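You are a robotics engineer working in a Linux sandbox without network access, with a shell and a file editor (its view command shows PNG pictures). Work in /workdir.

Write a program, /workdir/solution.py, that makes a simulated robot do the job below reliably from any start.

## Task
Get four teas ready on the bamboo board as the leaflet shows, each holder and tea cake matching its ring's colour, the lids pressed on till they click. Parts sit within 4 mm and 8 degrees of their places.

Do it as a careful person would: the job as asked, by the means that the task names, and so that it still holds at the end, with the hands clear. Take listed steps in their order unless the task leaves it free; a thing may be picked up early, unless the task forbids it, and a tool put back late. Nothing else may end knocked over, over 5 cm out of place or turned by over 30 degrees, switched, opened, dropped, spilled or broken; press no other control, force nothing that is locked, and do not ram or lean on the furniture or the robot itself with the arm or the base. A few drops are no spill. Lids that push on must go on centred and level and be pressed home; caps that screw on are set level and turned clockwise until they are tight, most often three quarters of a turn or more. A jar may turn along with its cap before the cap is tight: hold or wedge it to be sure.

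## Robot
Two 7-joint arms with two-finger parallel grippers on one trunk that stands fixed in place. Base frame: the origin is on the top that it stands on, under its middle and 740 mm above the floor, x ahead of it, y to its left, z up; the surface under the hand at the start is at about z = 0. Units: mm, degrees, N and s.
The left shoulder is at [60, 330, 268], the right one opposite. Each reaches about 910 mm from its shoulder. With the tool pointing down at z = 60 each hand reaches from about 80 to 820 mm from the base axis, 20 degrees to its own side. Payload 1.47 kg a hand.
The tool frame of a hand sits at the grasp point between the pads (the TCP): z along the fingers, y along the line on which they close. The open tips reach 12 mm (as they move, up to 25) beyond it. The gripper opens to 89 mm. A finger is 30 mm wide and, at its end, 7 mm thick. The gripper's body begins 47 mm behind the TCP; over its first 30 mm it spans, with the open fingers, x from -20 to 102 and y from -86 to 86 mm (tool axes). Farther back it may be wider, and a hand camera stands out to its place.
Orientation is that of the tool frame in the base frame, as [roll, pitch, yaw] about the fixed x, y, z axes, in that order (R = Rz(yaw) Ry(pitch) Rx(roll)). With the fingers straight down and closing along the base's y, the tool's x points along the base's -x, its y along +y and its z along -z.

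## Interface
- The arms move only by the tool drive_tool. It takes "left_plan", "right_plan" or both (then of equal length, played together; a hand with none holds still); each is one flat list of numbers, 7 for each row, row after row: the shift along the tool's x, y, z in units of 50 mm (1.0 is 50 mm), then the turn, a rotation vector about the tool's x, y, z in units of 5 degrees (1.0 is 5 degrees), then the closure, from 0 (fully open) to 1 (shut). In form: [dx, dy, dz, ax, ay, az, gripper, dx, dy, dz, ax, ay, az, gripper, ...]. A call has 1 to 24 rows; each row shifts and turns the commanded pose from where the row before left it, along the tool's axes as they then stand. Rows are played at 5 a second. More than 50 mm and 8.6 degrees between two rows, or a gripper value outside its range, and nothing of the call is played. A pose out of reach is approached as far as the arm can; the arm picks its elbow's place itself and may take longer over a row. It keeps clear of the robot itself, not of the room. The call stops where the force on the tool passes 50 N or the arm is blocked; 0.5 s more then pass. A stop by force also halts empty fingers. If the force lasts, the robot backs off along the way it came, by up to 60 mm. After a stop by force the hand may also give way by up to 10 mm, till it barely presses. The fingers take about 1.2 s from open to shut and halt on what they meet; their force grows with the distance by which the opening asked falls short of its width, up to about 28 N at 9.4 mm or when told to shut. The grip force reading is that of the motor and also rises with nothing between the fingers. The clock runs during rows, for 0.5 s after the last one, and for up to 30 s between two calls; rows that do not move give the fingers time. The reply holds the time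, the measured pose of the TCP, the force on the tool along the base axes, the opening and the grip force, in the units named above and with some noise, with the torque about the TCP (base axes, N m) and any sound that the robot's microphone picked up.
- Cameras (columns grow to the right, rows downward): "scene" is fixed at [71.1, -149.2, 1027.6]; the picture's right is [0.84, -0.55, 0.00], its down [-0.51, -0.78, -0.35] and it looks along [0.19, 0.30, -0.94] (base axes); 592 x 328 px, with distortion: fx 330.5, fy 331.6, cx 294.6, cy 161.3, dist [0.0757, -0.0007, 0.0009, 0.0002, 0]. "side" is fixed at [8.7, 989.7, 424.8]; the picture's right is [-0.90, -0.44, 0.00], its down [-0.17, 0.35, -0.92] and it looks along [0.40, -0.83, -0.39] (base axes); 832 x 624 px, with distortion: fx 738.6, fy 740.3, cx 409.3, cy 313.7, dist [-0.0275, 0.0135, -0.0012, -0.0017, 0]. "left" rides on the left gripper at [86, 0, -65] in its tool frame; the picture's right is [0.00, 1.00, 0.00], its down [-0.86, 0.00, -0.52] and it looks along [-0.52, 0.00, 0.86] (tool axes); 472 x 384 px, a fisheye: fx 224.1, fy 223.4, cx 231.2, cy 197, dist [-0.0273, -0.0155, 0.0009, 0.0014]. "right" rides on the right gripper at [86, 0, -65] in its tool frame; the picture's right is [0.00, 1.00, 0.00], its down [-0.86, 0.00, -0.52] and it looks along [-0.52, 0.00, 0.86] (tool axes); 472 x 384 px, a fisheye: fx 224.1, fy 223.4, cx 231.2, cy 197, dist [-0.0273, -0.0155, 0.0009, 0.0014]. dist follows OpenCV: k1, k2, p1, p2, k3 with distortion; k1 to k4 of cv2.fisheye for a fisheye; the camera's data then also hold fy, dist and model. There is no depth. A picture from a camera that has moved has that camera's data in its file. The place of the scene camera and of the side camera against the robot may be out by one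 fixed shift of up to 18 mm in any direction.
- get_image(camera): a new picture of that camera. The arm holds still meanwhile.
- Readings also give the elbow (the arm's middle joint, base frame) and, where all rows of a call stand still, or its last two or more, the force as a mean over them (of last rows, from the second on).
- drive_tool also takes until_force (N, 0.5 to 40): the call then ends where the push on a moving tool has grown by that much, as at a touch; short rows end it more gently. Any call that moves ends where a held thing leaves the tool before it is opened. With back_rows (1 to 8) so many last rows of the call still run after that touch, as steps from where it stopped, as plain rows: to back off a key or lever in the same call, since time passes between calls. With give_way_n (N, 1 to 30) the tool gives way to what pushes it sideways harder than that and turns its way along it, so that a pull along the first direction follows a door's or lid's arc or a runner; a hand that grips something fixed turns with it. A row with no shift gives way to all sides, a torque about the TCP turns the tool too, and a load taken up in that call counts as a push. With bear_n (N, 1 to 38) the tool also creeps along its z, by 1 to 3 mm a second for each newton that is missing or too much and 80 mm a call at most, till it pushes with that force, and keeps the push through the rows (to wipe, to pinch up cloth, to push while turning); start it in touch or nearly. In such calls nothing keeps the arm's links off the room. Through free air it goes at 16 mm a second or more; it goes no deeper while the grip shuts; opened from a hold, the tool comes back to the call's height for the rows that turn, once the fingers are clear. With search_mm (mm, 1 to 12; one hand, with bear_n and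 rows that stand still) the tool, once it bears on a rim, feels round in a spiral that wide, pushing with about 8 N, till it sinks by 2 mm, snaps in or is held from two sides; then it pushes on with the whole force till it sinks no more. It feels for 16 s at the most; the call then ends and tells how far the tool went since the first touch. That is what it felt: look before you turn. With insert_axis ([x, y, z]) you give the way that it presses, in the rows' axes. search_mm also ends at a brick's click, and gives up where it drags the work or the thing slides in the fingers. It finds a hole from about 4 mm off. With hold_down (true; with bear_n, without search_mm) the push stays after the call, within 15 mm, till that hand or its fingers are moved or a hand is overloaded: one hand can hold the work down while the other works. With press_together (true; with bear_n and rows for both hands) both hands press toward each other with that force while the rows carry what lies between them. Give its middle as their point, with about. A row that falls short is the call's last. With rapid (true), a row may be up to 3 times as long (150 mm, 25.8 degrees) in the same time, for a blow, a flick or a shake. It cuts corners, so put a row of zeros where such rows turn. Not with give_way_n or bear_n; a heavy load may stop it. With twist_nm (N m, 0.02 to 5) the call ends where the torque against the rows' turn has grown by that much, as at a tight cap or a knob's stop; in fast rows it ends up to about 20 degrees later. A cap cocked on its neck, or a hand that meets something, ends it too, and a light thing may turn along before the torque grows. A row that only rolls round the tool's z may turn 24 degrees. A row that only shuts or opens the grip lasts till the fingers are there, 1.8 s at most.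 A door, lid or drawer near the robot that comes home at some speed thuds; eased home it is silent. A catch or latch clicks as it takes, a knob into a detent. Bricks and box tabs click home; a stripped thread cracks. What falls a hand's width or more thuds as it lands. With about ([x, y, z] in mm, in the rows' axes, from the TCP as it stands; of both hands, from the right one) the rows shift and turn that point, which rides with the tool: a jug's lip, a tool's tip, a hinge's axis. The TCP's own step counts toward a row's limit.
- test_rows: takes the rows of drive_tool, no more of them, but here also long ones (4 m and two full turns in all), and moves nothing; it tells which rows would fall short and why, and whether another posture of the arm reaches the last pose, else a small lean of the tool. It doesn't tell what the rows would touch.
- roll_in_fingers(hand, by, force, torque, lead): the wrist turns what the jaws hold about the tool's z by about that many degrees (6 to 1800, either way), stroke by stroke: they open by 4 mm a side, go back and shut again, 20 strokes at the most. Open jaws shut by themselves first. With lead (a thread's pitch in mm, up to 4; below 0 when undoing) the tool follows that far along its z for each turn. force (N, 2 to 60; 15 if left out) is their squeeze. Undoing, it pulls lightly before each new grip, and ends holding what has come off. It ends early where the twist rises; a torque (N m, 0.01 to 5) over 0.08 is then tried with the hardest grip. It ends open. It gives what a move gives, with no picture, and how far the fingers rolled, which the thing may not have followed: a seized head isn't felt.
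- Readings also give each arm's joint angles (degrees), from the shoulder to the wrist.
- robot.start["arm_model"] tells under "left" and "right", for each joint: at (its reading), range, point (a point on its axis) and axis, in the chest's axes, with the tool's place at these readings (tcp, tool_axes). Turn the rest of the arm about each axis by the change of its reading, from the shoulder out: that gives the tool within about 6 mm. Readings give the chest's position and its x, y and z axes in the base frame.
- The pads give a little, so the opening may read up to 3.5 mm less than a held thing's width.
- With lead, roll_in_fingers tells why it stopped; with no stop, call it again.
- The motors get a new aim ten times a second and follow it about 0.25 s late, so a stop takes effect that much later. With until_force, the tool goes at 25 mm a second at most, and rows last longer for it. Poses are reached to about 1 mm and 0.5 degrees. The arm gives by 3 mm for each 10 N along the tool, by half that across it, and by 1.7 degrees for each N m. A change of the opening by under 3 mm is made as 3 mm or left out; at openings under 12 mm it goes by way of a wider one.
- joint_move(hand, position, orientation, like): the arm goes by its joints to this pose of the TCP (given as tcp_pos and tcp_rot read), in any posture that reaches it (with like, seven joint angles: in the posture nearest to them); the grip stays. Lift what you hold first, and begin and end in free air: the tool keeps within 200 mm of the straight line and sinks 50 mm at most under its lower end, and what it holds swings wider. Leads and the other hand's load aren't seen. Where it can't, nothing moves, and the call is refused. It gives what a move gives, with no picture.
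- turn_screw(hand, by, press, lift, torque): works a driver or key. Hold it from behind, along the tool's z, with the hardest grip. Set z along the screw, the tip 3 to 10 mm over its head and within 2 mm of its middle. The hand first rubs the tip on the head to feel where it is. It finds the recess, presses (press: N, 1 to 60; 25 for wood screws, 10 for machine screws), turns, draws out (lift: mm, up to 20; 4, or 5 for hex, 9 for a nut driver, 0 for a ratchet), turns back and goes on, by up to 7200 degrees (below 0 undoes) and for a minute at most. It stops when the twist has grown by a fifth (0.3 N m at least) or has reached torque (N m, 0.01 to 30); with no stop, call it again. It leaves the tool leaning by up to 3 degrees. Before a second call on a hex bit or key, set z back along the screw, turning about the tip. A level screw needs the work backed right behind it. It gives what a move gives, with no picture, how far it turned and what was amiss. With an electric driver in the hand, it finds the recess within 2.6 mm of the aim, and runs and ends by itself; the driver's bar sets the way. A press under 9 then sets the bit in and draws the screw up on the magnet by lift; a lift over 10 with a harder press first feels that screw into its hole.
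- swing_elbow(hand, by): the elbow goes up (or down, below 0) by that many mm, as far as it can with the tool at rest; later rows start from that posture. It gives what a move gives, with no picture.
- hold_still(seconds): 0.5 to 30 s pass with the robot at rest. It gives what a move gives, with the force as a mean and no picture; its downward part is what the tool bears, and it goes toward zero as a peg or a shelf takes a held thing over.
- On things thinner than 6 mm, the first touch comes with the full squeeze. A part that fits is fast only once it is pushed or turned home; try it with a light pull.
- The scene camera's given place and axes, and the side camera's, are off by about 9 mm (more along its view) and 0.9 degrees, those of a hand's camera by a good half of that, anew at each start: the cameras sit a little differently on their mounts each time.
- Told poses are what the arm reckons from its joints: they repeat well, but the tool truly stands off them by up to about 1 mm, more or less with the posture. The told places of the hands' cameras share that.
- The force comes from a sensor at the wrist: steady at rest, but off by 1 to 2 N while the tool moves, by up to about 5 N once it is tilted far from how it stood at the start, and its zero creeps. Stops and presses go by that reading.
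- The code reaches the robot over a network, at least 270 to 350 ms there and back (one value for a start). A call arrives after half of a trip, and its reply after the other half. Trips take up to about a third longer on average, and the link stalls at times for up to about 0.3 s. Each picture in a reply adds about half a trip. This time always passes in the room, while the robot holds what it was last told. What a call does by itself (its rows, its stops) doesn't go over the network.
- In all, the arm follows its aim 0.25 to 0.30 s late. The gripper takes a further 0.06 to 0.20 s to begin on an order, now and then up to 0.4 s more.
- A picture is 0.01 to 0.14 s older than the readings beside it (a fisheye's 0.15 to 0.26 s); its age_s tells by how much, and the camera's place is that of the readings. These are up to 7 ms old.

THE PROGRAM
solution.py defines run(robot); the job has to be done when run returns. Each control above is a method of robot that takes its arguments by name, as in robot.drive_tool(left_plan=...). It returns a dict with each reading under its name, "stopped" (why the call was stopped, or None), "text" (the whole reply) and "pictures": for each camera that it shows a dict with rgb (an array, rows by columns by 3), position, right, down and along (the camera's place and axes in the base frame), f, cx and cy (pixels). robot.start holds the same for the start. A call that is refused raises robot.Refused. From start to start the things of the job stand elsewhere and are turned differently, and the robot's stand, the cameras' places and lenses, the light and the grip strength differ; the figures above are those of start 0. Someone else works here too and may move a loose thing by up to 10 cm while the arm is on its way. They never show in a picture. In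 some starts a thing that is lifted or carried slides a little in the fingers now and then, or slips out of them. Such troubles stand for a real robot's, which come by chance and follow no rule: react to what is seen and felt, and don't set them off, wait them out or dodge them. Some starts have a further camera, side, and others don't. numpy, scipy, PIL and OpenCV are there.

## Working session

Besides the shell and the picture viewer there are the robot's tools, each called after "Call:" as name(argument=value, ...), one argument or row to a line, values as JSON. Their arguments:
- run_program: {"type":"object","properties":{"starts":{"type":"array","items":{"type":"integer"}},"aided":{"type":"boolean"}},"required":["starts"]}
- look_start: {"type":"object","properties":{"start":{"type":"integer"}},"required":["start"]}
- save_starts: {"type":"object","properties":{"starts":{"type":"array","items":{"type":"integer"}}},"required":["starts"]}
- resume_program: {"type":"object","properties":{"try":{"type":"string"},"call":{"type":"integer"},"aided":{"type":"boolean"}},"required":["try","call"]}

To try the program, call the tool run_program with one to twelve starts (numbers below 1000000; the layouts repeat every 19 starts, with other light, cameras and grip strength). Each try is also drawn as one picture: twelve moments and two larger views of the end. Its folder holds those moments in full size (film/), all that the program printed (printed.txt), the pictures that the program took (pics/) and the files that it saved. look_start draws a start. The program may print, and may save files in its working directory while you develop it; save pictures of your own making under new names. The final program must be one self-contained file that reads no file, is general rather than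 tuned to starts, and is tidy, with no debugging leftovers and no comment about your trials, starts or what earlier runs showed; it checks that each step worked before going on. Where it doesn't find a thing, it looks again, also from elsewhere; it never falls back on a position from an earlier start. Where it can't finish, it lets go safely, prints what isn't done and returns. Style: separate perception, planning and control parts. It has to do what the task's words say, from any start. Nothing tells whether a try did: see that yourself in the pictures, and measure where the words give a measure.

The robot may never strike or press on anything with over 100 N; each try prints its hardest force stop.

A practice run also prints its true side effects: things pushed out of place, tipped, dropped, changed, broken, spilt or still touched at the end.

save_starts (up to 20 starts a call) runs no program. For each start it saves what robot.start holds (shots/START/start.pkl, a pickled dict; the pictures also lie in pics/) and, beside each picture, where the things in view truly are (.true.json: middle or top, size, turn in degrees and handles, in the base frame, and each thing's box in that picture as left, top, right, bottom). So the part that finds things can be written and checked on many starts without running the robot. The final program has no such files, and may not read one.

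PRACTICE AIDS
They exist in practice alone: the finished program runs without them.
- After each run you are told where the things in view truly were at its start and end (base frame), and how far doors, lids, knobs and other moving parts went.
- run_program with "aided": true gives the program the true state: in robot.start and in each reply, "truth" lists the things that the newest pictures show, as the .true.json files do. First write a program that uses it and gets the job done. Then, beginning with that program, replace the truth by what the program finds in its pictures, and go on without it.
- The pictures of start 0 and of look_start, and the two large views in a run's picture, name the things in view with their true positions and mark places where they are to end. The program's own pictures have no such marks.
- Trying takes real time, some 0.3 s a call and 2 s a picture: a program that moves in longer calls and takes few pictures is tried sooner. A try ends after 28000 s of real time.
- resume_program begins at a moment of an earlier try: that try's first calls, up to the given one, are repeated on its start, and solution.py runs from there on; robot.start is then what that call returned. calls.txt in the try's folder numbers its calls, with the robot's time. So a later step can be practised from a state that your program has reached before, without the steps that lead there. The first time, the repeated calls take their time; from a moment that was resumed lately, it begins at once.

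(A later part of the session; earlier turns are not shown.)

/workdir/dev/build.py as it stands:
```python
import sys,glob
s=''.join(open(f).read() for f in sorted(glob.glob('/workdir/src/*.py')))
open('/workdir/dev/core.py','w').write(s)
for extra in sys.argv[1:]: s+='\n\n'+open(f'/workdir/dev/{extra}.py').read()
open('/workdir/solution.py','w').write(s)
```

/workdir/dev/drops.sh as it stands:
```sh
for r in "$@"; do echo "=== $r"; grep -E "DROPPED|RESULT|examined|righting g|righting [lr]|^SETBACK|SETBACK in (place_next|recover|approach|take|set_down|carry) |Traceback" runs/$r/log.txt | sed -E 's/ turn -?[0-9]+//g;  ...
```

```bash
cd /workdir && for s in 5 6; do echo == $s; grep -n -B9 "SETBACK in .*in the way" runs/029_start$s/log.txt | grep -v "test \|pic " | head -24 | cut -c1-210; done; bash dev/drops.sh 029_start9 029_start10 | grep -v "None None" | grep "cake" | head -30
```

```text
== 5
707-    plan right green cake [ 299.4 -143.6    4. ] turn -37 tilt 0.0 match 0.79 err [-0.6  0.4 -0.2] tilt 0 green turn -20 lean 0 -> 60
708-take t=1261.6
709-  descend t=1261.6
710-      drive right 18 {'until_force': 4} [300.2, -142.9, 60.3] F [-0.5, -0.6, -0.2] gap 43.7 0.0 t 1268.4  
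711-      drive right 3  [300.3, -142.8, 60.5] F [-0.5, -0.7, -0.2] gap 43.7 0.0 t 1269.9  
712-      drive right 4  [299.5, -143.2, 60.1] F [-0.5, -0.4, -0.2] gap 43.7 0.1 t 1271.5  
714-    close green cake [ 300.  -144.1    4. ] turn -37 tilt 0.0 match 0.98 err [ 0.  -0.1 -0.2] tilt 0
715-      drive right 6 {'until_force': 4} [299.3, -142.7, 37.5] F [-0.6, -0.4, 0.4] gap 43.7 0.0 t 1274.4 stopped in row 6 (right hand): the force on the tool changed by as much as was asked; the commanded pos
716:   SETBACK in descend something is in the way to the green cake
717:   SETBACK in take something is in the way to the green cake
--
724-    plan right green cake [ 299.4 -143.6    4. ] turn -37 tilt 0.0 match 0.79 err [-0.6  0.4 -0.2] tilt 0 green turn -50 lean 0 -> 60
725-take t=1293.7
726-  descend t=1293.7
727-      drive right 18 {'until_force': 4} [300.2, -143.7, 60.2] F [-0.3, -0.3, -0.1] gap 43.7 0.3 t 1300.9  
728-      drive right 3  [300.2, -143.7, 60.4] F [-0.5, -0.4, 0.0] gap 43.7 0.1 t 1302.3  
730-    close green cake [ 300.1 -144.2    4. ] turn -37 tilt 0.0 match 1.00 err [ 0.1 -0.2 -0.2] tilt 0
731-      drive right 6 {'until_force': 4} [301.0, -144.8, 37.6] F [-1.0, -1.0, 1.7] gap 43.2 0.1 t 1305.2 stopped in row 6 (right hand): the force on the tool changed by as much as was asked; the commanded pos
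732:   SETBACK in descend something is in the way to the green cake
733:   SETBACK in take something is in the way to the green cake
--
740-    plan right green cake [ 299.4 -143.6    4. ] turn -37 tilt 0.0 match 0.79 err [-0.6  0.4 -0.2] tilt 0 green turn 150 lean 0 -> 60
741-take t=1326.9
742-  descend t=1326.9
== 6
694-    examined red cake [213.5  78.1  18. ] turn 0 tilt 0.0 match 0.90 err [-12.5 -27.9  -0.2] tilt 0 -> None None
698-    examined white lid [382.7 -81.6   5.1] turn -37 tilt 13.2 match 0.74 err [ 1.3 -2.6 -6.9] tilt 20 -> white lid [380.4 -78.5  13.1] turn -38 tilt 19.4 match 0.85 err [-0.4 -0.3  0.9] tilt 20 True
699-    stand_elsewhere white lid t=1309.4
700-    righting right grasp [380.  -80.7  29.3] -49 [ 6.  18.4  0. ] release [ 335.5 -172.1   19.9] 0 [ 0.  0. -0.] tilt 0 low 4
701-      drive right 9 {'until_force': 5} [381.1, -81.6, 34.9] F [-0.5, -1.3, 1.0] gap 88.7 0.0 t 1327.3 stopped in row 9 (right hand): the force on the tool changed by as much as was asked; the commanded pose
702:   SETBACK in stand_elsewhere something is in the way to the white lid
703:   SETBACK in follow_up something is in the way to the white lid
704:   SETBACK in recover something is in the way to the white lid
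--
708-  locate_board t=1334.7
713-    examined white lid [380.4 -78.5  13.1] turn -38 tilt 19.4 match 0.85 err [-0.4 -0.3  0.9] tilt 20 -> white lid [380.5 -78.4  12.9] turn -28 tilt 19.0 match 0.88 err [-0.4 -0.2  0.6] tilt 20 True
714-  stand_elsewhere white lid t=1365.4
715-    righting right grasp [380.1 -80.5  29.1] 130 [ -5.8 -18.   -0. ] release [ 342.5 -170.2   19.9] 30 [ 0. -0.  0.] tilt 0 low 4
716-      drive right 9 {'until_force': 5} [380.8, -81.4, 34.4] F [-0.8, -1.2, 0.9] gap 88.7 0.2 t 1386.5 stopped in row 9 (right hand): the force on the tool changed by as much as was asked; the commanded pose
717:   SETBACK in stand_elsewhere something is in the way to the white lid
718:   SETBACK in approach something is in the way to the white lid
--
727-    examined white lid [380.5 -78.4  12.9] turn -28 tilt 19.0 match 0.88 err [-0.4 -0.2  0.6] tilt 20 -> white lid [380.6 -78.6  12.8] turn -38 tilt 18.5 match 0.87 err [-0.3 -0.3  0.6] tilt 20 True
728-  stand_elsewhere white lid t=1428.1
729-    righting right grasp [380.6 -81.1  29.6] -48 [ 5.8 27.5 -0. ] release [ 336.  -172.1   21.9] 0 [-0. 10. -0.] tilt 0 low 5
730-      drive right 4  [391.3, -100.0, 69.9] F [-1.2, -0.9, 0.3] gap 88.7 0.1 t 1442.7  
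731-      drive right 9 {'until_force': 5} [381.8, -84.0, 35.0] F [-1.1, -0.9, 0.1] gap 88.7 0.1 t 1445.7 stopped in row 9 (right hand): the force on the tool changed by as much as was asked; the commanded pose
732:   SETBACK in stand_elsewhere something is in the way to the white lid
733:   SETBACK in approach something is in the way to the white lid
DROPPED red cake [279 255 148]
 ex red cake [266. 316 4. ] 0.74 -> red cake [264 312 22. ] tilt 134 match 0.82 err [-0 -0 -0] tilt 127 True
 SETBACK in recover no hand can take the red cake
 ex red cake [264 312 22. ] 0.82 -> red cake [263 313. 21] tilt 130 match 0.80 err [-0. -0 -1] tilt 127 True
 SETBACK in approach no hand can take the red cake
 ex red cake [263 313. 21] 0.80 -> red cake [264 312 21] tilt 134 match 0.80 err [-0 -0 -1] tilt 127 True
 SETBACK in approach no hand can take the red cake
 ex red cake [264 312 21] 0.80 -> red cake [264 312 21] tilt 132 match 0.86 err [0 -0 -1] tilt 127 True
 SETBACK in approach no hand can take the red cake
 ex red cake [264 312 21] 0.86 -> red cake [264 312 21] tilt 135 match 0.81 err [-0 -0 -1] tilt 127 True
 SETBACK in approach no hand can take the red cake
 ex red cake [264 312 21] 0.81 -> red cake [264 312 21] tilt 134 match 0.79 err [-0 0. -1] tilt 127 True
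 SETBACK in approach no hand can take the red cake
 ex red cake [264 312 21] 0.79 -> red cake [268 314 23] tilt 180 match 0.82 err [-2 -0 -2] tilt 127 True
 ex red cake [182 365 70] 0.82 -> red cake [197 353 19] tilt 130 match 0.80 err [-0. -0 -3] tilt 127 True
 ex red cake [418 418 18] 0.80 -> red cake [429 422 21] tilt 129 match 0.78 err [0 0 -0] tilt 127 True
 ex red cake [427 411 20. ] 0.78 -> red cake [428 409 4. ] tilt 0 match 0.96 err [0 -0 -0] tilt 0 False
DROPPED red cake [278 253 149]
 ex red cake [281 311 4. ] 0.89 -> red cake [279 310 23] tilt 131 match 0.82 err [-0 -0 0] tilt 148 True
 SETBACK in recover no hand can take the red cake
 ex red cake [279 310 23] 0.82 -> red cake [279 311. 24. ] tilt 137 match 0.80 err [-0 0 0] tilt 148 True
 ex red cake [218. 337 22] 0.80 -> red cake [222 338 4. ] tilt 0 match 0.91 err [-0 0 -0] tilt 0 False
```

```bash
cd /workdir; ls; ls src dev; wc -l src/*.py; python3 dev/build.py; wc -l solution.py
```

```text
dev
pics
runs
shots
solution.py
src
start0
summ.py
summ2.py
dev:
base.py
build.py
cal0.py
cam.py
col.py
collect.py
core.py
drops.sh
e1.py
e10.py
e11.py
e2.py
e3.py
e4.py
e5.py
e6.py
e7.py
e8.py
e9.py
lab.py
mont.py
src_before_askew
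src_run027
t1.py
t10.py
t11.py
t12.py
t13.py
t14.py
t15.py
t16.py
t17.py
t18.py
t19.py
t2.py
t20.py
t21.py
t22.py
t23.py
t24.py
t25.py
t26.py
t27.py
t28.py
t29.py
t3.py
t30.py
t31.py
t32.py
t33.py
t34.py
t4.py
t5.py
t6.py
t7.py
t8.py
t9.py
tap.py

src:
a_head.py
b_perception.py
d_planning.py
e_control.py
f_job.py
  243 src/a_head.py
  711 src/b_perception.py
  349 src/d_planning.py
  157 src/e_control.py
  494 src/f_job.py
 1954 total
1954 solution.py
```

```bash
cd /workdir; cat src/a_head.py src/d_planning.py src/e_control.py
```

```text
"""Gets four teas ready on the bamboo board, in the order of the leaflet.

Holders go into the rings of their colour with the handles to the right, cups into the holders,
tea cakes into the cups, and the lids are pressed on till they click.

The file has five parts: what is known of the things, perception, planning, control, and the job.
Units are mm, degrees and N; positions are in the base frame unless said otherwise.
"""
from collections import Counter
from dataclasses import dataclass, field, replace
from itertools import islice, product

import cv2
import numpy as np
from scipy.ndimage import gaussian_filter1d, map_coordinates, maximum_filter
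from scipy.spatial.transform import Rotation

UP = np.array([0.0, 0.0, 1.0])


def wrap(angle, period=360.0):
    return (angle + period / 2) % period - period / 2


def heading(angle):
    """Level unit vector(s) at the given azimuth(s)."""
    a = np.radians(angle)
    return np.stack([np.cos(a), np.sin(a), np.zeros_like(a)], -1)


def azimuth(v):
    return float(np.degrees(np.arctan2(v[1], v[0])))


def unit(v):
    return v / np.maximum(np.linalg.norm(v, axis=-1, keepdims=True), 1e-9)


def turned(vector):
    """Rotation matrix of a rotation vector in degrees."""
    return Rotation.from_rotvec(vector, degrees=True).as_matrix()


def rotation_vector(matrix):
    return Rotation.from_matrix(matrix).as_rotvec(degrees=True)


def apart(a, b):
    """Level distance between two points."""
    return float(np.hypot(a[0] - b[0], a[1] - b[1]))


def at_height(point, z):
    return np.array([point[0], point[1], z], float)


# =================================================================================================
# The things: parts, board and gripper
# =================================================================================================

STEPS = ('holder', 'cup', 'cake', 'lid')
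COLOURED = ('holder', 'cake')       # cups and lids are white
RESTS_ON = {'cup': 'holder', 'cake': 'cup', 'lid': 'cup'}
ALLOWED_SHIFT, ALLOWED_TURN = 4.0, 8.0

# Outline of each kind of part as (height, radius), from its underside up.
PROFILE = {
    'holder': np.array([(0, 25.0), (36, 30.3), (41, 31.3), (42, 30.8)]),
    'cup': np.array([(0, 21.9), (71.3, 31.8), (71.7, 33.8), (72.7, 34.3), (73.8, 33.6)]),
    'cake': np.array([(0, 12.2), (9, 13.2), (13, 11.9), (16.2, 9.2), (18.5, 6.0), (19.6, 1.0)]),
    'lid': np.array([(0, 36.0), (5.4, 36.0), (8, 26.5), (18.5, 25.0)]),
    'lid without skirt': np.array([(4.9, 36.0), (5.4, 36.0), (8, 26.5), (18.5, 25.0)]),
}
RIM = {'holder': (41.5, 28.8, 31.2), 'cup': (73.2, 31.6, 34.2)}     # height, inner and outer radius
# Middle line of a holder's handle: out at the top, round a bend and back.
HANDLE = np.array([(34, 0, 38.7), (39, 0, 38.4),
                   *[(43.9 + 7 * np.sin(a), 0, 27.8 + 10.4 * np.cos(a))
                     for a in np.linspace(0, np.pi, 13)], (39, 0, 17.4), (34, 0, 17.4)])
HANDLE_RADIUS = 2.9

TABLE_Z, TRAY_Z, BOARD_Z = 0.0, 4.0, 18.0
BOARD_HALF = np.array([125.0, 105.0])
RING_AT = {'green': (-56, 52), 'yellow': (56, 52), 'red': (-56, -52), 'blue': (56, -52)}
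RING_RADII = (31.0, 38.75)
PEDESTALS = ((60, 330), (60, -330))
LEAFLET_X, LEAFLET_SLOPE = 505.0, 0.5   # the leaflet stands behind this line and leans back
SEAT_Z = {'holder': 8.0, 'cup': 12.0, 'cake': 18.0, 'lid': 82.0}    # undersides, when in place
CUP_PLAY = 3.7      # how far a cup can shift from the middle of its ring, its holder with it


@dataclass(eq=False)
class Part:
    kind: str
    colour: str
    base: np.ndarray                                    # middle of its underside
    frame: np.ndarray = field(default_factory=lambda: np.eye(3))    # z: its axis, x: its handle
    match: float = 0.0      # share of its outline that the picture bore out
    seen_from: np.ndarray = None    # place of the camera that took that picture
    handle_seen: bool = False       # whether that picture told the turn of a holder
    fallen: bool = False            # whether it may lie any way up

    @property
    def height(self):
        return PROFILE[self.kind][-1, 0]

    @property
    def radius(self):
        return PROFILE[self.kind][:, 1].max()

    @property
    def tilt(self):
        return float(np.degrees(np.arccos(np.clip(self.frame[2, 2], -1, 1))))

    @property
    def turn(self):
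        return azimuth(self.frame[:, 0])

    @property
    def feature(self):
        """What it stands out by in a picture."""
        return 'matt ' * (self.kind == 'cake') + self.colour

    @property
    def middle(self):
        return self.on_axis(self.height / 2)

    @property
    def lowest(self):
        heights, radii = PROFILE[self.kind].T
        tilt = np.radians(self.tilt)
        return self.base[2] + np.min(heights * np.cos(tilt) - radii * np.sin(tilt))

    @property
    def seen_over(self):
        return np.linalg.norm(self.base - self.seen_from)

    def __str__(self):
        return f'{self.colour} {self.kind}'

    def on_axis(self, height):
        return self.base + height * self.frame[:, 2]

    def at_level(self, z):
        """The part moved along the line on which it was seen, till it stands at that height."""
        sight = self.on_axis(0.8 * self.height) - self.seen_from
        return replace(self, base=self.base + (z - self.base[2]) * sight / sight[2])

    def tipped(self, rotation):
        """The part turned about its middle by a rotation vector."""
        frame = turned(rotation) @ self.frame
        return replace(self, base=self.middle - self.height / 2 * frame[:, 2], frame=frame)

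    def lying(self, middle, axis):
        """The part with its middle there and its axis along that unit vector."""
        across = unit(np.cross((0.6, 0.8, 0), axis))
        frame = np.column_stack([across, np.cross(axis, across), axis])
        return replace(self, base=middle - self.height / 2 * axis, frame=frame)

    def to_world(self, points):
        return self.base + points @ self.frame.T

    def to_local(self, points):
        return (points - self.base) @ self.frame

    def contains(self, points):
        local = self.to_local(points)
        heights, radii = PROFILE[self.kind].T
        wall = np.interp(local[..., 2], heights, radii, left=0, right=0)
        return np.hypot(local[..., 0], local[..., 1]) < wall


@dataclass
class Board:
    centre: np.ndarray      # on its top
    turn: float             # azimuth of its long side, from the green ring to the yellow one

    def ring(self, colour):
        x, y = RING_AT[colour]
        return self.centre + x * heading(self.turn) + y * heading(self.turn + 90)

    def covers(self, points, margin=0.0):
        sides = heading(np.array([self.turn, self.turn + 90]))
        return (np.abs((points - self.centre) @ sides.T) < BOARD_HALF + margin).all(-1)


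OPEN = 89.0     # the gripper's widest
UPRIGHT = np.diag([1.0, -1.0, -1.0])    # fingers down, the camera toward +x


@dataclass
class Pose:
    """Of a tool frame. Its turn is the azimuth of the camera's side, its lean a level rotation."""
    position: np.ndarray
    axes: np.ndarray

    @classmethod
    def of(cls, position, turn, lean=(0, 0, 0)):
        return cls(np.array(position, float), turned(turn * UP) @ turned(lean) @ UPRIGHT)

    @property
    def turn(self):
        *_, z, w = Rotation.from_matrix(self.axes @ UPRIGHT).as_quat()
        return wrap(2 * np.degrees(np.arctan2(z, w)))

    @property
    def lean(self):
        return rotation_vector(turned(-self.turn * UP) @ self.axes @ UPRIGHT)

    def shifted(self, shift):
        return Pose(self.position + shift, self.axes)

    def at_height(self, z):
        return Pose(at_height(self.position, z), self.axes)

    def hold_of(self, part):
        """The part as it lies in the tool frame."""
        return replace(part, base=(part.base - self.position) @ self.axes,
                       frame=self.axes.T @ part.frame)

    def carrying(self, hold):
        """Where a part is that lies so in the tool frame."""
        return replace(hold, base=self.position + self.axes @ hold.base,
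                       frame=self.axes @ hold.frame)


def tip_reach(gap):
    """How far the finger tips stand beyond the TCP: they swing on links as they close."""
    return np.sqrt(55.0 ** 2 - (gap / 2 - 9.0) ** 2) - 30.0


def gripper_boxes(gap):
    """Fingers, links and body as (low corner, high corner) in the tool frame."""
    tip, y = tip_reach(gap), gap / 2
    side = [((-15.5, y, tip - 45), (15.5, y + 7.5, tip)),
            ((-9, y, tip - 45), (9, y + 13, tip - 12)),
            ((-18, y, tip - 58), (18, y + 19, tip - 37)),
            ((-18, y, -80), (18, y + 42, tip - 50))]
    mirrored = [((a[0], -b[1], a[2]), (b[0], -a[1], b[2])) for a, b in side]
    return np.array(side + mirrored + [((-24, -56, -120), (24, 56, -44))], float)


CAMERA_AT = np.array([86.5, 0.0, -64.5])
CAMERA_AND_WRIST = np.array([((20, -20, -100), (108, 20, -50)), ((-45, -45, -260), (45, 45, -120))])


# =================================================================================================
# Planning
# =================================================================================================

WRIST_LIMIT = 158.0     # how far the camera's side may turn from pointing away from the shoulder
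ELBOW_ROOM = 195.0      # nearer to its shoulder than this, a hand only moves straight in and out
TRAVEL_Z = 150.0        # an empty hand at this height clears everything that stands on the table
TURNING_Z = 210.0       # and at this height, a hand that leans far over with a part in it
MOST_SLANT = 60.0       # of the hand


def wrist_angle(shoulder, pose):
    return wrap(pose.turn - azimuth(pose.position - shoulder))


def route(shoulder, start, goal, height, wrist=None):
    """Way points up to the height, round the shoulder and down, never winding up the wrist."""
    def kept_off(point):
        radius = apart(point, shoulder)
        return point + max(ELBOW_ROOM - radius, 0) * heading(azimuth(point - shoulder))

    leave, arrive = (pose.at_height(max(height, pose.position[2])) for pose in (start, goal))
    a, b = kept_off(leave.position), kept_off(arrive.position)
    first, last = wrist_angle(shoulder, start), wrist_angle(shoulder, goal)
    if wrist is not None:
        first = wrist + wrap(first - wrist)
    count = int(max(np.linalg.norm(b - a) / 130, abs(last - first) / 60)) + 1
    across = []
    for t in np.linspace(0, 1, count + 1):
        position = kept_off(a + t * (b - a))
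        turn = azimuth(position - shoulder) + first + t * (last - first)
        across.append(Pose.of(position, turn, start.lean + t * (goal.lean - start.lean)))
    return [leave, *across, arrive, goal]


@dataclass
class Grip:
    """How a kind of part is handled."""
    wide: float         # opening on the way down
    shut: float         # opening that is asked for, to hold it
    width: float        # opening when it is held
    contact: float      # height on the part at which the pads bear
    overlap: float      # how far the tips reach below that
    most_lean: int
    aside: float        # how far the hand keeps back from the seat while the camera measures it
    entry: float        # height over the release at which it is still clear of what takes it
    drop: float = 0.0   # height over the seat at which it is let go
    off_axis: float = 0.0   # of a part that is pinched by its wall: where, and how steep that is
    slope: float = 0.0


GRIP = {
    'holder': Grip(wide=78, shut=54, width=60, contact=40, overlap=17, most_lean=30, aside=0,
                   entry=18),
    'cup': Grip(wide=24, shut=0, width=6, contact=62, overlap=9, most_lean=10, aside=40,
                entry=46, off_axis=28.1, slope=11),     # a squeeze across it would crush it
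    'cake': Grip(wide=44, shut=22, width=26.5, contact=8, overlap=5, most_lean=10, aside=75,
                 entry=30, drop=48),     # the fingers fit no deeper into the cup
    'lid': Grip(wide=62, shut=46, width=52.4, contact=14, overlap=6, most_lean=10, aside=75,
                entry=12),
}
# A fallen part is taken at any slant, near a corner of the pads.
RIGHTING_GRIP = {
    'holder': replace(GRIP['holder'], shut=52, contact=28, overlap=8, most_lean=180),
    'cup': replace(GRIP['cup'], contact=66, overlap=6, most_lean=50, off_axis=28.5),
    'cake': replace(GRIP['cake'], overlap=4, most_lean=180),
    'lid': replace(GRIP['lid'], wide=88, shut=66, width=72, contact=3, overlap=5, most_lean=180),
}


def grip_of(part):
    return (RIGHTING_GRIP if part.fallen else GRIP)[part.kind]


@dataclass
class Transfer:
    part: Part
    ring: str
    grasp: Pose
    turn: float     # of the part when it is in place

    def resembles(self, other):
        return (overlap(self.part, other.part)
                and np.linalg.norm(self.grasp.lean - other.grasp.lean) < 5
                and abs(wrap(self.grasp.turn - other.grasp.turn)) < 25)

    def aimed_at(self, part):
        return replace(self, part=part, grasp=grasp_pose(part, self.grasp.turn, self.grasp.lean))


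def reach_in(part):
    """How far the finger tips reach below the top of a part."""
    grip = GRIP[part.kind]
    return part.height - grip.contact + grip.overlap


def grasp_leans(kind):
    grip = GRIP[kind]
    return [(roll, pitch, 0) for roll in {grip.slope, -grip.slope}
            for pitch in range(-grip.most_lean, grip.most_lean + 1, 10)]


def grasp_pose(part, turn, lean):
    grip = GRIP[part.kind]
    to_wall = grip.off_axis * np.sign(lean[0]) * heading(turn - 90)
    pose = Pose.of(part.on_axis(grip.contact) + to_wall, turn, lean)
    overlap = grip.overlap - 15 * np.tan(np.radians(abs(lean[1])))
    return pose.shifted((overlap - tip_reach(grip.width)) * pose.axes[:, 2])


def hold_after_grip(transfer, tool):
    """How the part will lie in the tool frame, once the fingers have drawn it to their middle."""
    hold, planned = tool.hold_of(transfer.part), transfer.grasp.hold_of(transfer.part)
    hold.base[1] = planned.base[1]
    return planned if GRIP[hold.kind].off_axis else hold


def pose_for(hold, place):
    """The tool's pose that brings a held part to a place."""
    axes = place.frame @ hold.frame.T
    return Pose(place.base - axes @ hold.base, axes)


def release_pose(hold, seat):
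    if hold.kind == 'cake':     # the fingers go straight into the cup, however the cake lies
        upright = Pose.of(seat.base, pose_for(hold, seat).turn)
        seat = replace(seat, frame=upright.axes @ hold.frame)
    return pose_for(hold, seat).shifted(GRIP[hold.kind].drop * UP)


def carry_height(hold):
    """Height of the tool at which a held part passes over the cups."""
    return max(TRAVEL_Z, 100 + hold.base[2])


def beside(pose, kind, z):
    """The pose at height z from which the camera looks down on the place under the given one."""
    return pose.at_height(z).shifted(-GRIP[kind].aside * heading(pose.turn))


def column(middle, radius, top):
    """Points on the wall and the top of an upright cylinder."""
< truncated lines 388-413 >
...ers @ heading(np.array([board.turn, board.turn + 90]))
    points += [np.linspace(a, b, 32) for a, b in zip(corners, corners[1:])]
    return np.vstack(points)


def hand_boxes(gap):
    return np.concatenate([gripper_boxes(gap), CAMERA_AND_WRIST])


def hand_corners(pose, gap):
    corners = np.array([corner for box in hand_boxes(gap) for corner in product(*box.T)])
    return pose.position + corners @ pose.axes.T


def clear_of_ground(pose, gap, board):
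    corners = hand_corners(pose, gap)
    return (corners[:, 2] > np.where(board.covers(corners, 5), BOARD_Z, TRAY_Z) + 0.5).all()


def clearance(pose, gap, obstacles):
    boxes = hand_boxes(gap)[:, :, None]
    local = (obstacles - pose.position) @ pose.axes
    local = local[(np.abs(local - (30, 0, -110)) < (100, 110, 170)).all(1)]
    outside = np.maximum(boxes[:, 0] - local, local - boxes[:, 1]).clip(0)
    return np.sqrt((outside ** 2).sum(-1).min(initial=400))


def awkwardness(shoulder, pose, gaps, obstacles):
    """What speaks against a pose: a wound wrist, little room, a folded arm; inf if it won't do."""
    wrist = abs(wrist_angle(shoulder, pose))
    if wrist > WRIST_LIMIT:
        return np.inf
    room = min(clearance(pose, gap, obstacles) for gap in gaps)
    folded = max(182 - apart(pose.position - 150 * pose.axes[:, 2], shoulder), 0)
    return (wrist / 150) ** 4 + 6 / min(room, 15) + folded / 8 if room > 2.5 else np.inf


def obstacles_round(scene, part):
    points = obstacle_points(scene.parts(part), scene.board)
    return np.vstack([points, handle_points(part)]) if part.kind == 'holder' else points


def transfers(scene, part, ring, shoulder):
    """Ways for one arm to take a part and set it in its place, the best first."""
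    grip, options = GRIP[part.kind], []
    at_source = obstacles_round(scene, part)
    at_seat = obstacle_points(scene.parts(part, *scene.stack(ring)), scene.board)
    inward = azimuth(scene.board.centre - scene.board.ring(ring))

    def trouble_at_seat(grasp, turn):
        hold = grasp.hold_of(part)
        release = release_pose(hold, scene.seat(part, ring, turn))
        look = beside(release, part.kind, carry_height(hold))
        return (awkwardness(shoulder, release, [grip.wide], at_seat)
                + awkwardness(shoulder, look, [grip.width], at_seat)
                + (part.kind == 'lid') * abs(wrap(release.turn - inward)) / 60)

    turns = np.arange(0, 360, 10.0)
    for lean in grasp_leans(part.kind):
        grasps = [grasp_pose(part, turn, lean) for turn in turns]
        if part.kind != 'holder':
            troubles = [trouble_at_seat(grasps[0], part.turn + spin) for spin in turns]
        for grasp in grasps:
            cost = awkwardness(shoulder, grasp, (grip.wide, grip.width), at_source)
            cost += abs(lean[1]) / 7
            if np.isinf(cost):
                continue
            if part.kind == 'holder':
                turn = scene.board.turn
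                cost += trouble_at_seat(grasp, turn)
            else:
                turn = part.turn + turns[np.argmin(troubles)] - grasp.turn
                cost += min(troubles)
            options.append((cost, Transfer(part, ring, grasp, turn)))
    return [option for cost, option in sorted(options, key=lambda o: o[0]) if np.isfinite(cost)]


def revised(scene, transfer):
    """The same plan for the part as it is seen now; None if that plan no longer does."""
    part = scene.again(transfer.part)
    if part is None or abs(wrap(part.turn - transfer.part.turn)) > 8:
        return None
    transfer = transfer.aimed_at(part)
    room = clearance(transfer.grasp, GRIP[part.kind].wide, obstacles_round(scene, part))
    return transfer if room > 1.5 else None


def way_on(shoulder, scene, transfer):
    """Way points from the grasp to the place."""
    hold = transfer.grasp.hold_of(transfer.part)
    release = release_pose(hold, scene.seat(transfer.part, transfer.ring, transfer.turn))
    height = carry_height(hold)
    look = beside(release, hold.kind, height)
    return route(shoulder, transfer.grasp, look, height) + [release.at_height(height), release]


def centring_stroke(cake, cup, ring):
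    """The two points to which a cake is dragged, for it and its cup to end in the ring's middle.

    The cup comes along till it has used up its play; only then does the cake slide in it.
    """
    way, off = unit(at_height(cup - cake, 0)), at_height(cup - ring, 0)
    room = np.sqrt(max(CUP_PLAY ** 2 - np.cross(off, way)[2] ** 2, 0)) - off @ way
    return cup + max(room, 0) * way, ring


# ---- fallen parts -------------------------------------------------------------------------------

def viewpoints(scene, part, shoulder):
    """Poses by a part, as low as there is room for, that show it from different sides."""
    obstacles = obstacle_points([part, *scene.parts()], scene.board)

    def suits(pose):
        sight = np.linspace(pose.position + pose.axes @ CAMERA_AT, part.middle, 40)
        return (clearance(pose, OPEN, obstacles) > 18
                and not any(other.contains(sight).any() for other in scene.parts(part)))

    for wrist in (0, 115, -115, 60, -60, 150, -150):
        turn = azimuth(part.middle - shoulder) + wrist
        poses = [Pose.of(part.middle + back * heading(turn) + rise * UP, turn)
                 for back, rise in ((35, 45), (35, 80), (0, 80), (0, 120), (-40, 150))]
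        yield from islice(filter(suits, poses), 1)


def backed_off(pose):
    return pose.shifted(-45 * pose.axes[:, 2])


def slanted_grasps(part):
    """Grasps from all sides from which the hand can come, closing across the part's wall."""
    grip = RIGHTING_GRIP[part.kind]
    inward = -part.frame[:, 2] if grip.off_axis else -UP
    for turn, roll, pitch in product(range(0, 360, 10), {grip.slope, -grip.slope},
                                     range(-grip.most_lean, grip.most_lean + 1, 10)):
        axes = part.frame @ Pose.of(UP, turn, (roll, 0, 0)).axes @ turned((0, pitch, 0))
        if -axes[2, 2] > np.cos(np.radians(MOST_SLANT + 2)):
            to_wall = grip.off_axis * np.sign(roll) * heading(turn - 90)
            on_pad = (12 * inward @ axes[:, 0], 0, tip_reach(grip.width) - grip.overlap)
            yield Pose(part.to_world(grip.contact * UP + to_wall) - axes @ on_pad, axes)


def upright_release(hold):
    """The hand's lean that sets a held part most gently on its feet, and what speaks against it.

    Where the hand cannot lean far enough, the part is left to tip the rest of the way.
    """
    lean = pose_for(hold, replace(hold, frame=np.eye(3))).lean
    options = []
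    for slant in np.arange(30, MOST_SLANT + 1, 5):
        pose = Pose.of(UP, 0, unit(lean) * min(slant, np.linalg.norm(lean)))
        part = pose.carrying(hold)
        drop = max(part.lowest + 3 - hand_corners(pose, grip_of(hold).wide)[:, 2].min(), 0)
        pose = pose.shifted(drop * UP - at_height(part.middle, part.lowest))
        cost = part.tilt / 20 + (part.tilt / 35) ** 4 + drop / 8 + np.linalg.norm(pose.lean) / 60
        options.append((cost, pose))
    return min(options, key=lambda option: option[0])


def rightings(scene, part, shoulder):
    """Ways for one arm to take a part and stand it on a vacated place, as (grasp, release)."""
    grip, others = grip_of(part), scene.parts(part)
    at_source, elsewhere = obstacles_round(scene, part), obstacle_points(others, scene.board)
    spots = [spot for spot in scene.vacated
             if all(apart(spot, p.middle) > part.radius + p.radius + 25 for p in others)]
    options = []
    for grasp in slanted_grasps(part):
        if clear_of_ground(grasp, grip.wide, scene.board):
            cost = max(awkwardness(shoulder, pose, (grip.wide, grip.width), at_source)
                       for pose in (grasp, backed_off(grasp)))
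            if np.isfinite(cost):
                trouble, release = upright_release(grasp.hold_of(part))
                options.append((cost + trouble, grasp, release))
    for _, grasp, release in sorted(options, key=lambda option: option[0]):
        releases = [Pose(spot + spin @ release.position, spin @ release.axes) for spot in spots
                    for spin in turned(np.arange(0, 360, 30)[:, None] * UP)]
        costs = [awkwardness(shoulder, pose, [grip.wide], elsewhere)
                 + apart(pose.position, grasp.position) / 500 for pose in releases]
        for i in np.argsort(costs)[:3]:
            if np.isfinite(costs[i]) and clear_of_ground(releases[i], grip.wide, scene.board):
                yield grasp, releases[i]


# =================================================================================================
# Control
# =================================================================================================

ROW_SHIFT, ROW_TURN = 50.0, 5.0     # units of a row
MOST_ROWS = 24
LEAST_GRIP = 1.2
LOW_ELBOW = 520.0
PARKED_JOINTS = [-45, 0, 0, 120, 0, 60, 45]     # all far from their ends


class Setback(Exception):
    """A step did not work out; the job looks round and tries again."""


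class Arm:
    """One arm with its gripper and camera."""

    def __init__(self, robot, name):
        self.robot, self.name = robot, name
        self.reply = robot.start
        self.shoulder = at_height(robot.start['arm_model'][name]['point'][0], 0)
        self.side = 1 if name == 'left' else -1
        self.aim, self.gap_asked = self.pose, OPEN
        self.correction = np.zeros(6)
        self.heard = ''

    def reading(self, name):
        return np.array(self.reply[f'{self.name}_{name}'], float)

    @property
    def pose(self):
        axes = Rotation.from_euler('xyz', self.reading('tcp_rot'), degrees=True).as_matrix()
        return Pose(self.reading('tcp_pos'), axes)

    @property
    def gap(self):
        return float(self.reading('finger_gap'))

    @property
    def force(self):
        return self.reading('contact_force')

    @property
    def holds(self):
        """Whether the fingers bear on something."""
        return self.gap > 2.5 and self.reading('finger_force') > LEAST_GRIP

    def look(self):
        picture = self.robot.get_image(camera=self.name)['pictures'][self.name]
        return View(picture, self.pose, self.gap, self.correction)

    def route_to(self, goal, height=TRAVEL_Z):
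        wrist = self.side * self.reading('joint angles')[6]
        return route(self.shoulder, self.aim, goal, height, wrist)

    def rows(self, way, gap, shift=45.0, turn=8.0):
        """Rows that lead from the present aim through the way points."""
        rows, here = [], self.aim
        for pose in way:
            move, spin = pose.position - here.position, rotation_vector(here.axes.T @ pose.axes)
            size = max(np.linalg.norm(move) / shift, np.linalg.norm(spin) / turn)
            count = int(np.ceil(size - 1e-6))
            for i in range(count):
                axes = here.axes @ turned(spin * i / count)
                rows.append([*(move @ axes / count / ROW_SHIFT), *(spin / count / ROW_TURN),
                             1 - gap / OPEN])
            here = pose
        return rows

    def rest(self, count=3):
        return [[0.0] * 6 + [1 - self.gap_asked / OPEN]] * count

    def plan_of(self, rows):
        return {f'{self.name}_plan': [float(number) for row in rows for number in row]}

    def reaches(self, way, gap=OPEN):
        rows = self.rows(way, gap, shift=400, turn=120) or self.rest()
        return 'every row is in reach' in self.robot.test_rows(**self.plan_of(rows))['text']

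    def can_go(self, goal):
        return (abs(wrist_angle(self.shoulder, goal)) <= WRIST_LIMIT
                and self.reaches(self.route_to(goal), self.gap_asked))

    def play(self, rows, **options):
        """Plays the rows; gives the reason if they were stopped."""
        for first in range(0, len(rows), MOST_ROWS):
            self.reply = self.robot.drive_tool(**self.plan_of(rows[first:first + MOST_ROWS]),
                                               **options)
            self.heard += str(self.reply.get('heard') or '')
            if self.reply['stopped']:
                self.aim = self.pose
                return self.reply['stopped']
        return None

    def follow(self, way, pace=45.0, within=3.0):
        """Goes through the way points and works off the error that is left at the last."""
        stopped = self.play(self.rows(way, self.gap_asked, pace) + self.rest())
        if stopped:
            raise Setback(f'the {self.name} arm stopped: {stopped}')
        self.aim = goal = way[-1]
        for _ in range(3):
            error = goal.position - self.pose.position
            skew = rotation_vector(self.pose.axes.T @ goal.axes)
            if np.linalg.norm(error) > 15 or np.linalg.norm(skew) > 5:
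                self.aim = self.pose
                raise Setback(f'the {self.name} arm fell short')
            if np.linalg.norm(error * (1, 1, 0.5)) < within and np.abs(skew).max() < within / 2:
                break
            shift, spin = 0.7 * error @ goal.axes / ROW_SHIFT, 0.7 * skew / ROW_TURN
            self.play([[*shift, *spin, 1 - self.gap_asked / OPEN]] + self.rest())

    def raise_elbow(self):
        """Work close to the shoulder swings the elbow down, which cuts short the arm's reach."""
        if self.reading('elbow')[2] < LOW_ELBOW and 20 < abs(self.reading('joint angles')[2]) < 160:
            self.reply = self.robot.swing_elbow(hand=self.name, by=400)

    def go(self, goal, height=TRAVEL_Z, pace=45.0, within=3.0):
        self.raise_elbow()
        self.follow(self.route_to(goal, height), pace, within)

    def park(self):
        """Goes out to the side, where the upper arm stands upright and can be unwound."""
        self.go(Pose.of((380, 650 * self.side, 260), 90 * self.side))
        if abs(self.reading('joint angles')[2]) > 30:
            self.reply = self.robot.joint_move(
                hand=self.name, position=self.reading('tcp_pos').tolist(),
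                orientation=self.reading('tcp_rot').tolist(), like=PARKED_JOINTS)
            self.aim = self.pose

    def rise_to(self, z, pace=25.0):
        """Goes straight up, gently at first."""
        start = self.aim.position[2]
        if z > start + 15:
            self.follow([self.aim.at_height(start + 15)], pace=8)
        if z > start:
            self.follow([self.aim.at_height(z)], pace)

    def feel_to(self, goal, force, pace=5.0):
        """Moves toward the goal till the push grows by the force; tells whether it did."""
        touched = self.play(self.rows([goal], self.gap_asked, pace), until_force=force)
        if not touched:
            self.aim = goal
        return bool(touched)

    def grip(self, gap):
        self.gap_asked = gap
        for _ in range(3):
            if not self.play(self.rest()):
                break

    def nudge(self, shift):
        goal = self.aim.shifted(shift)
        if not self.play(self.rows([goal], self.gap_asked) + self.rest()):
            self.aim = goal
```

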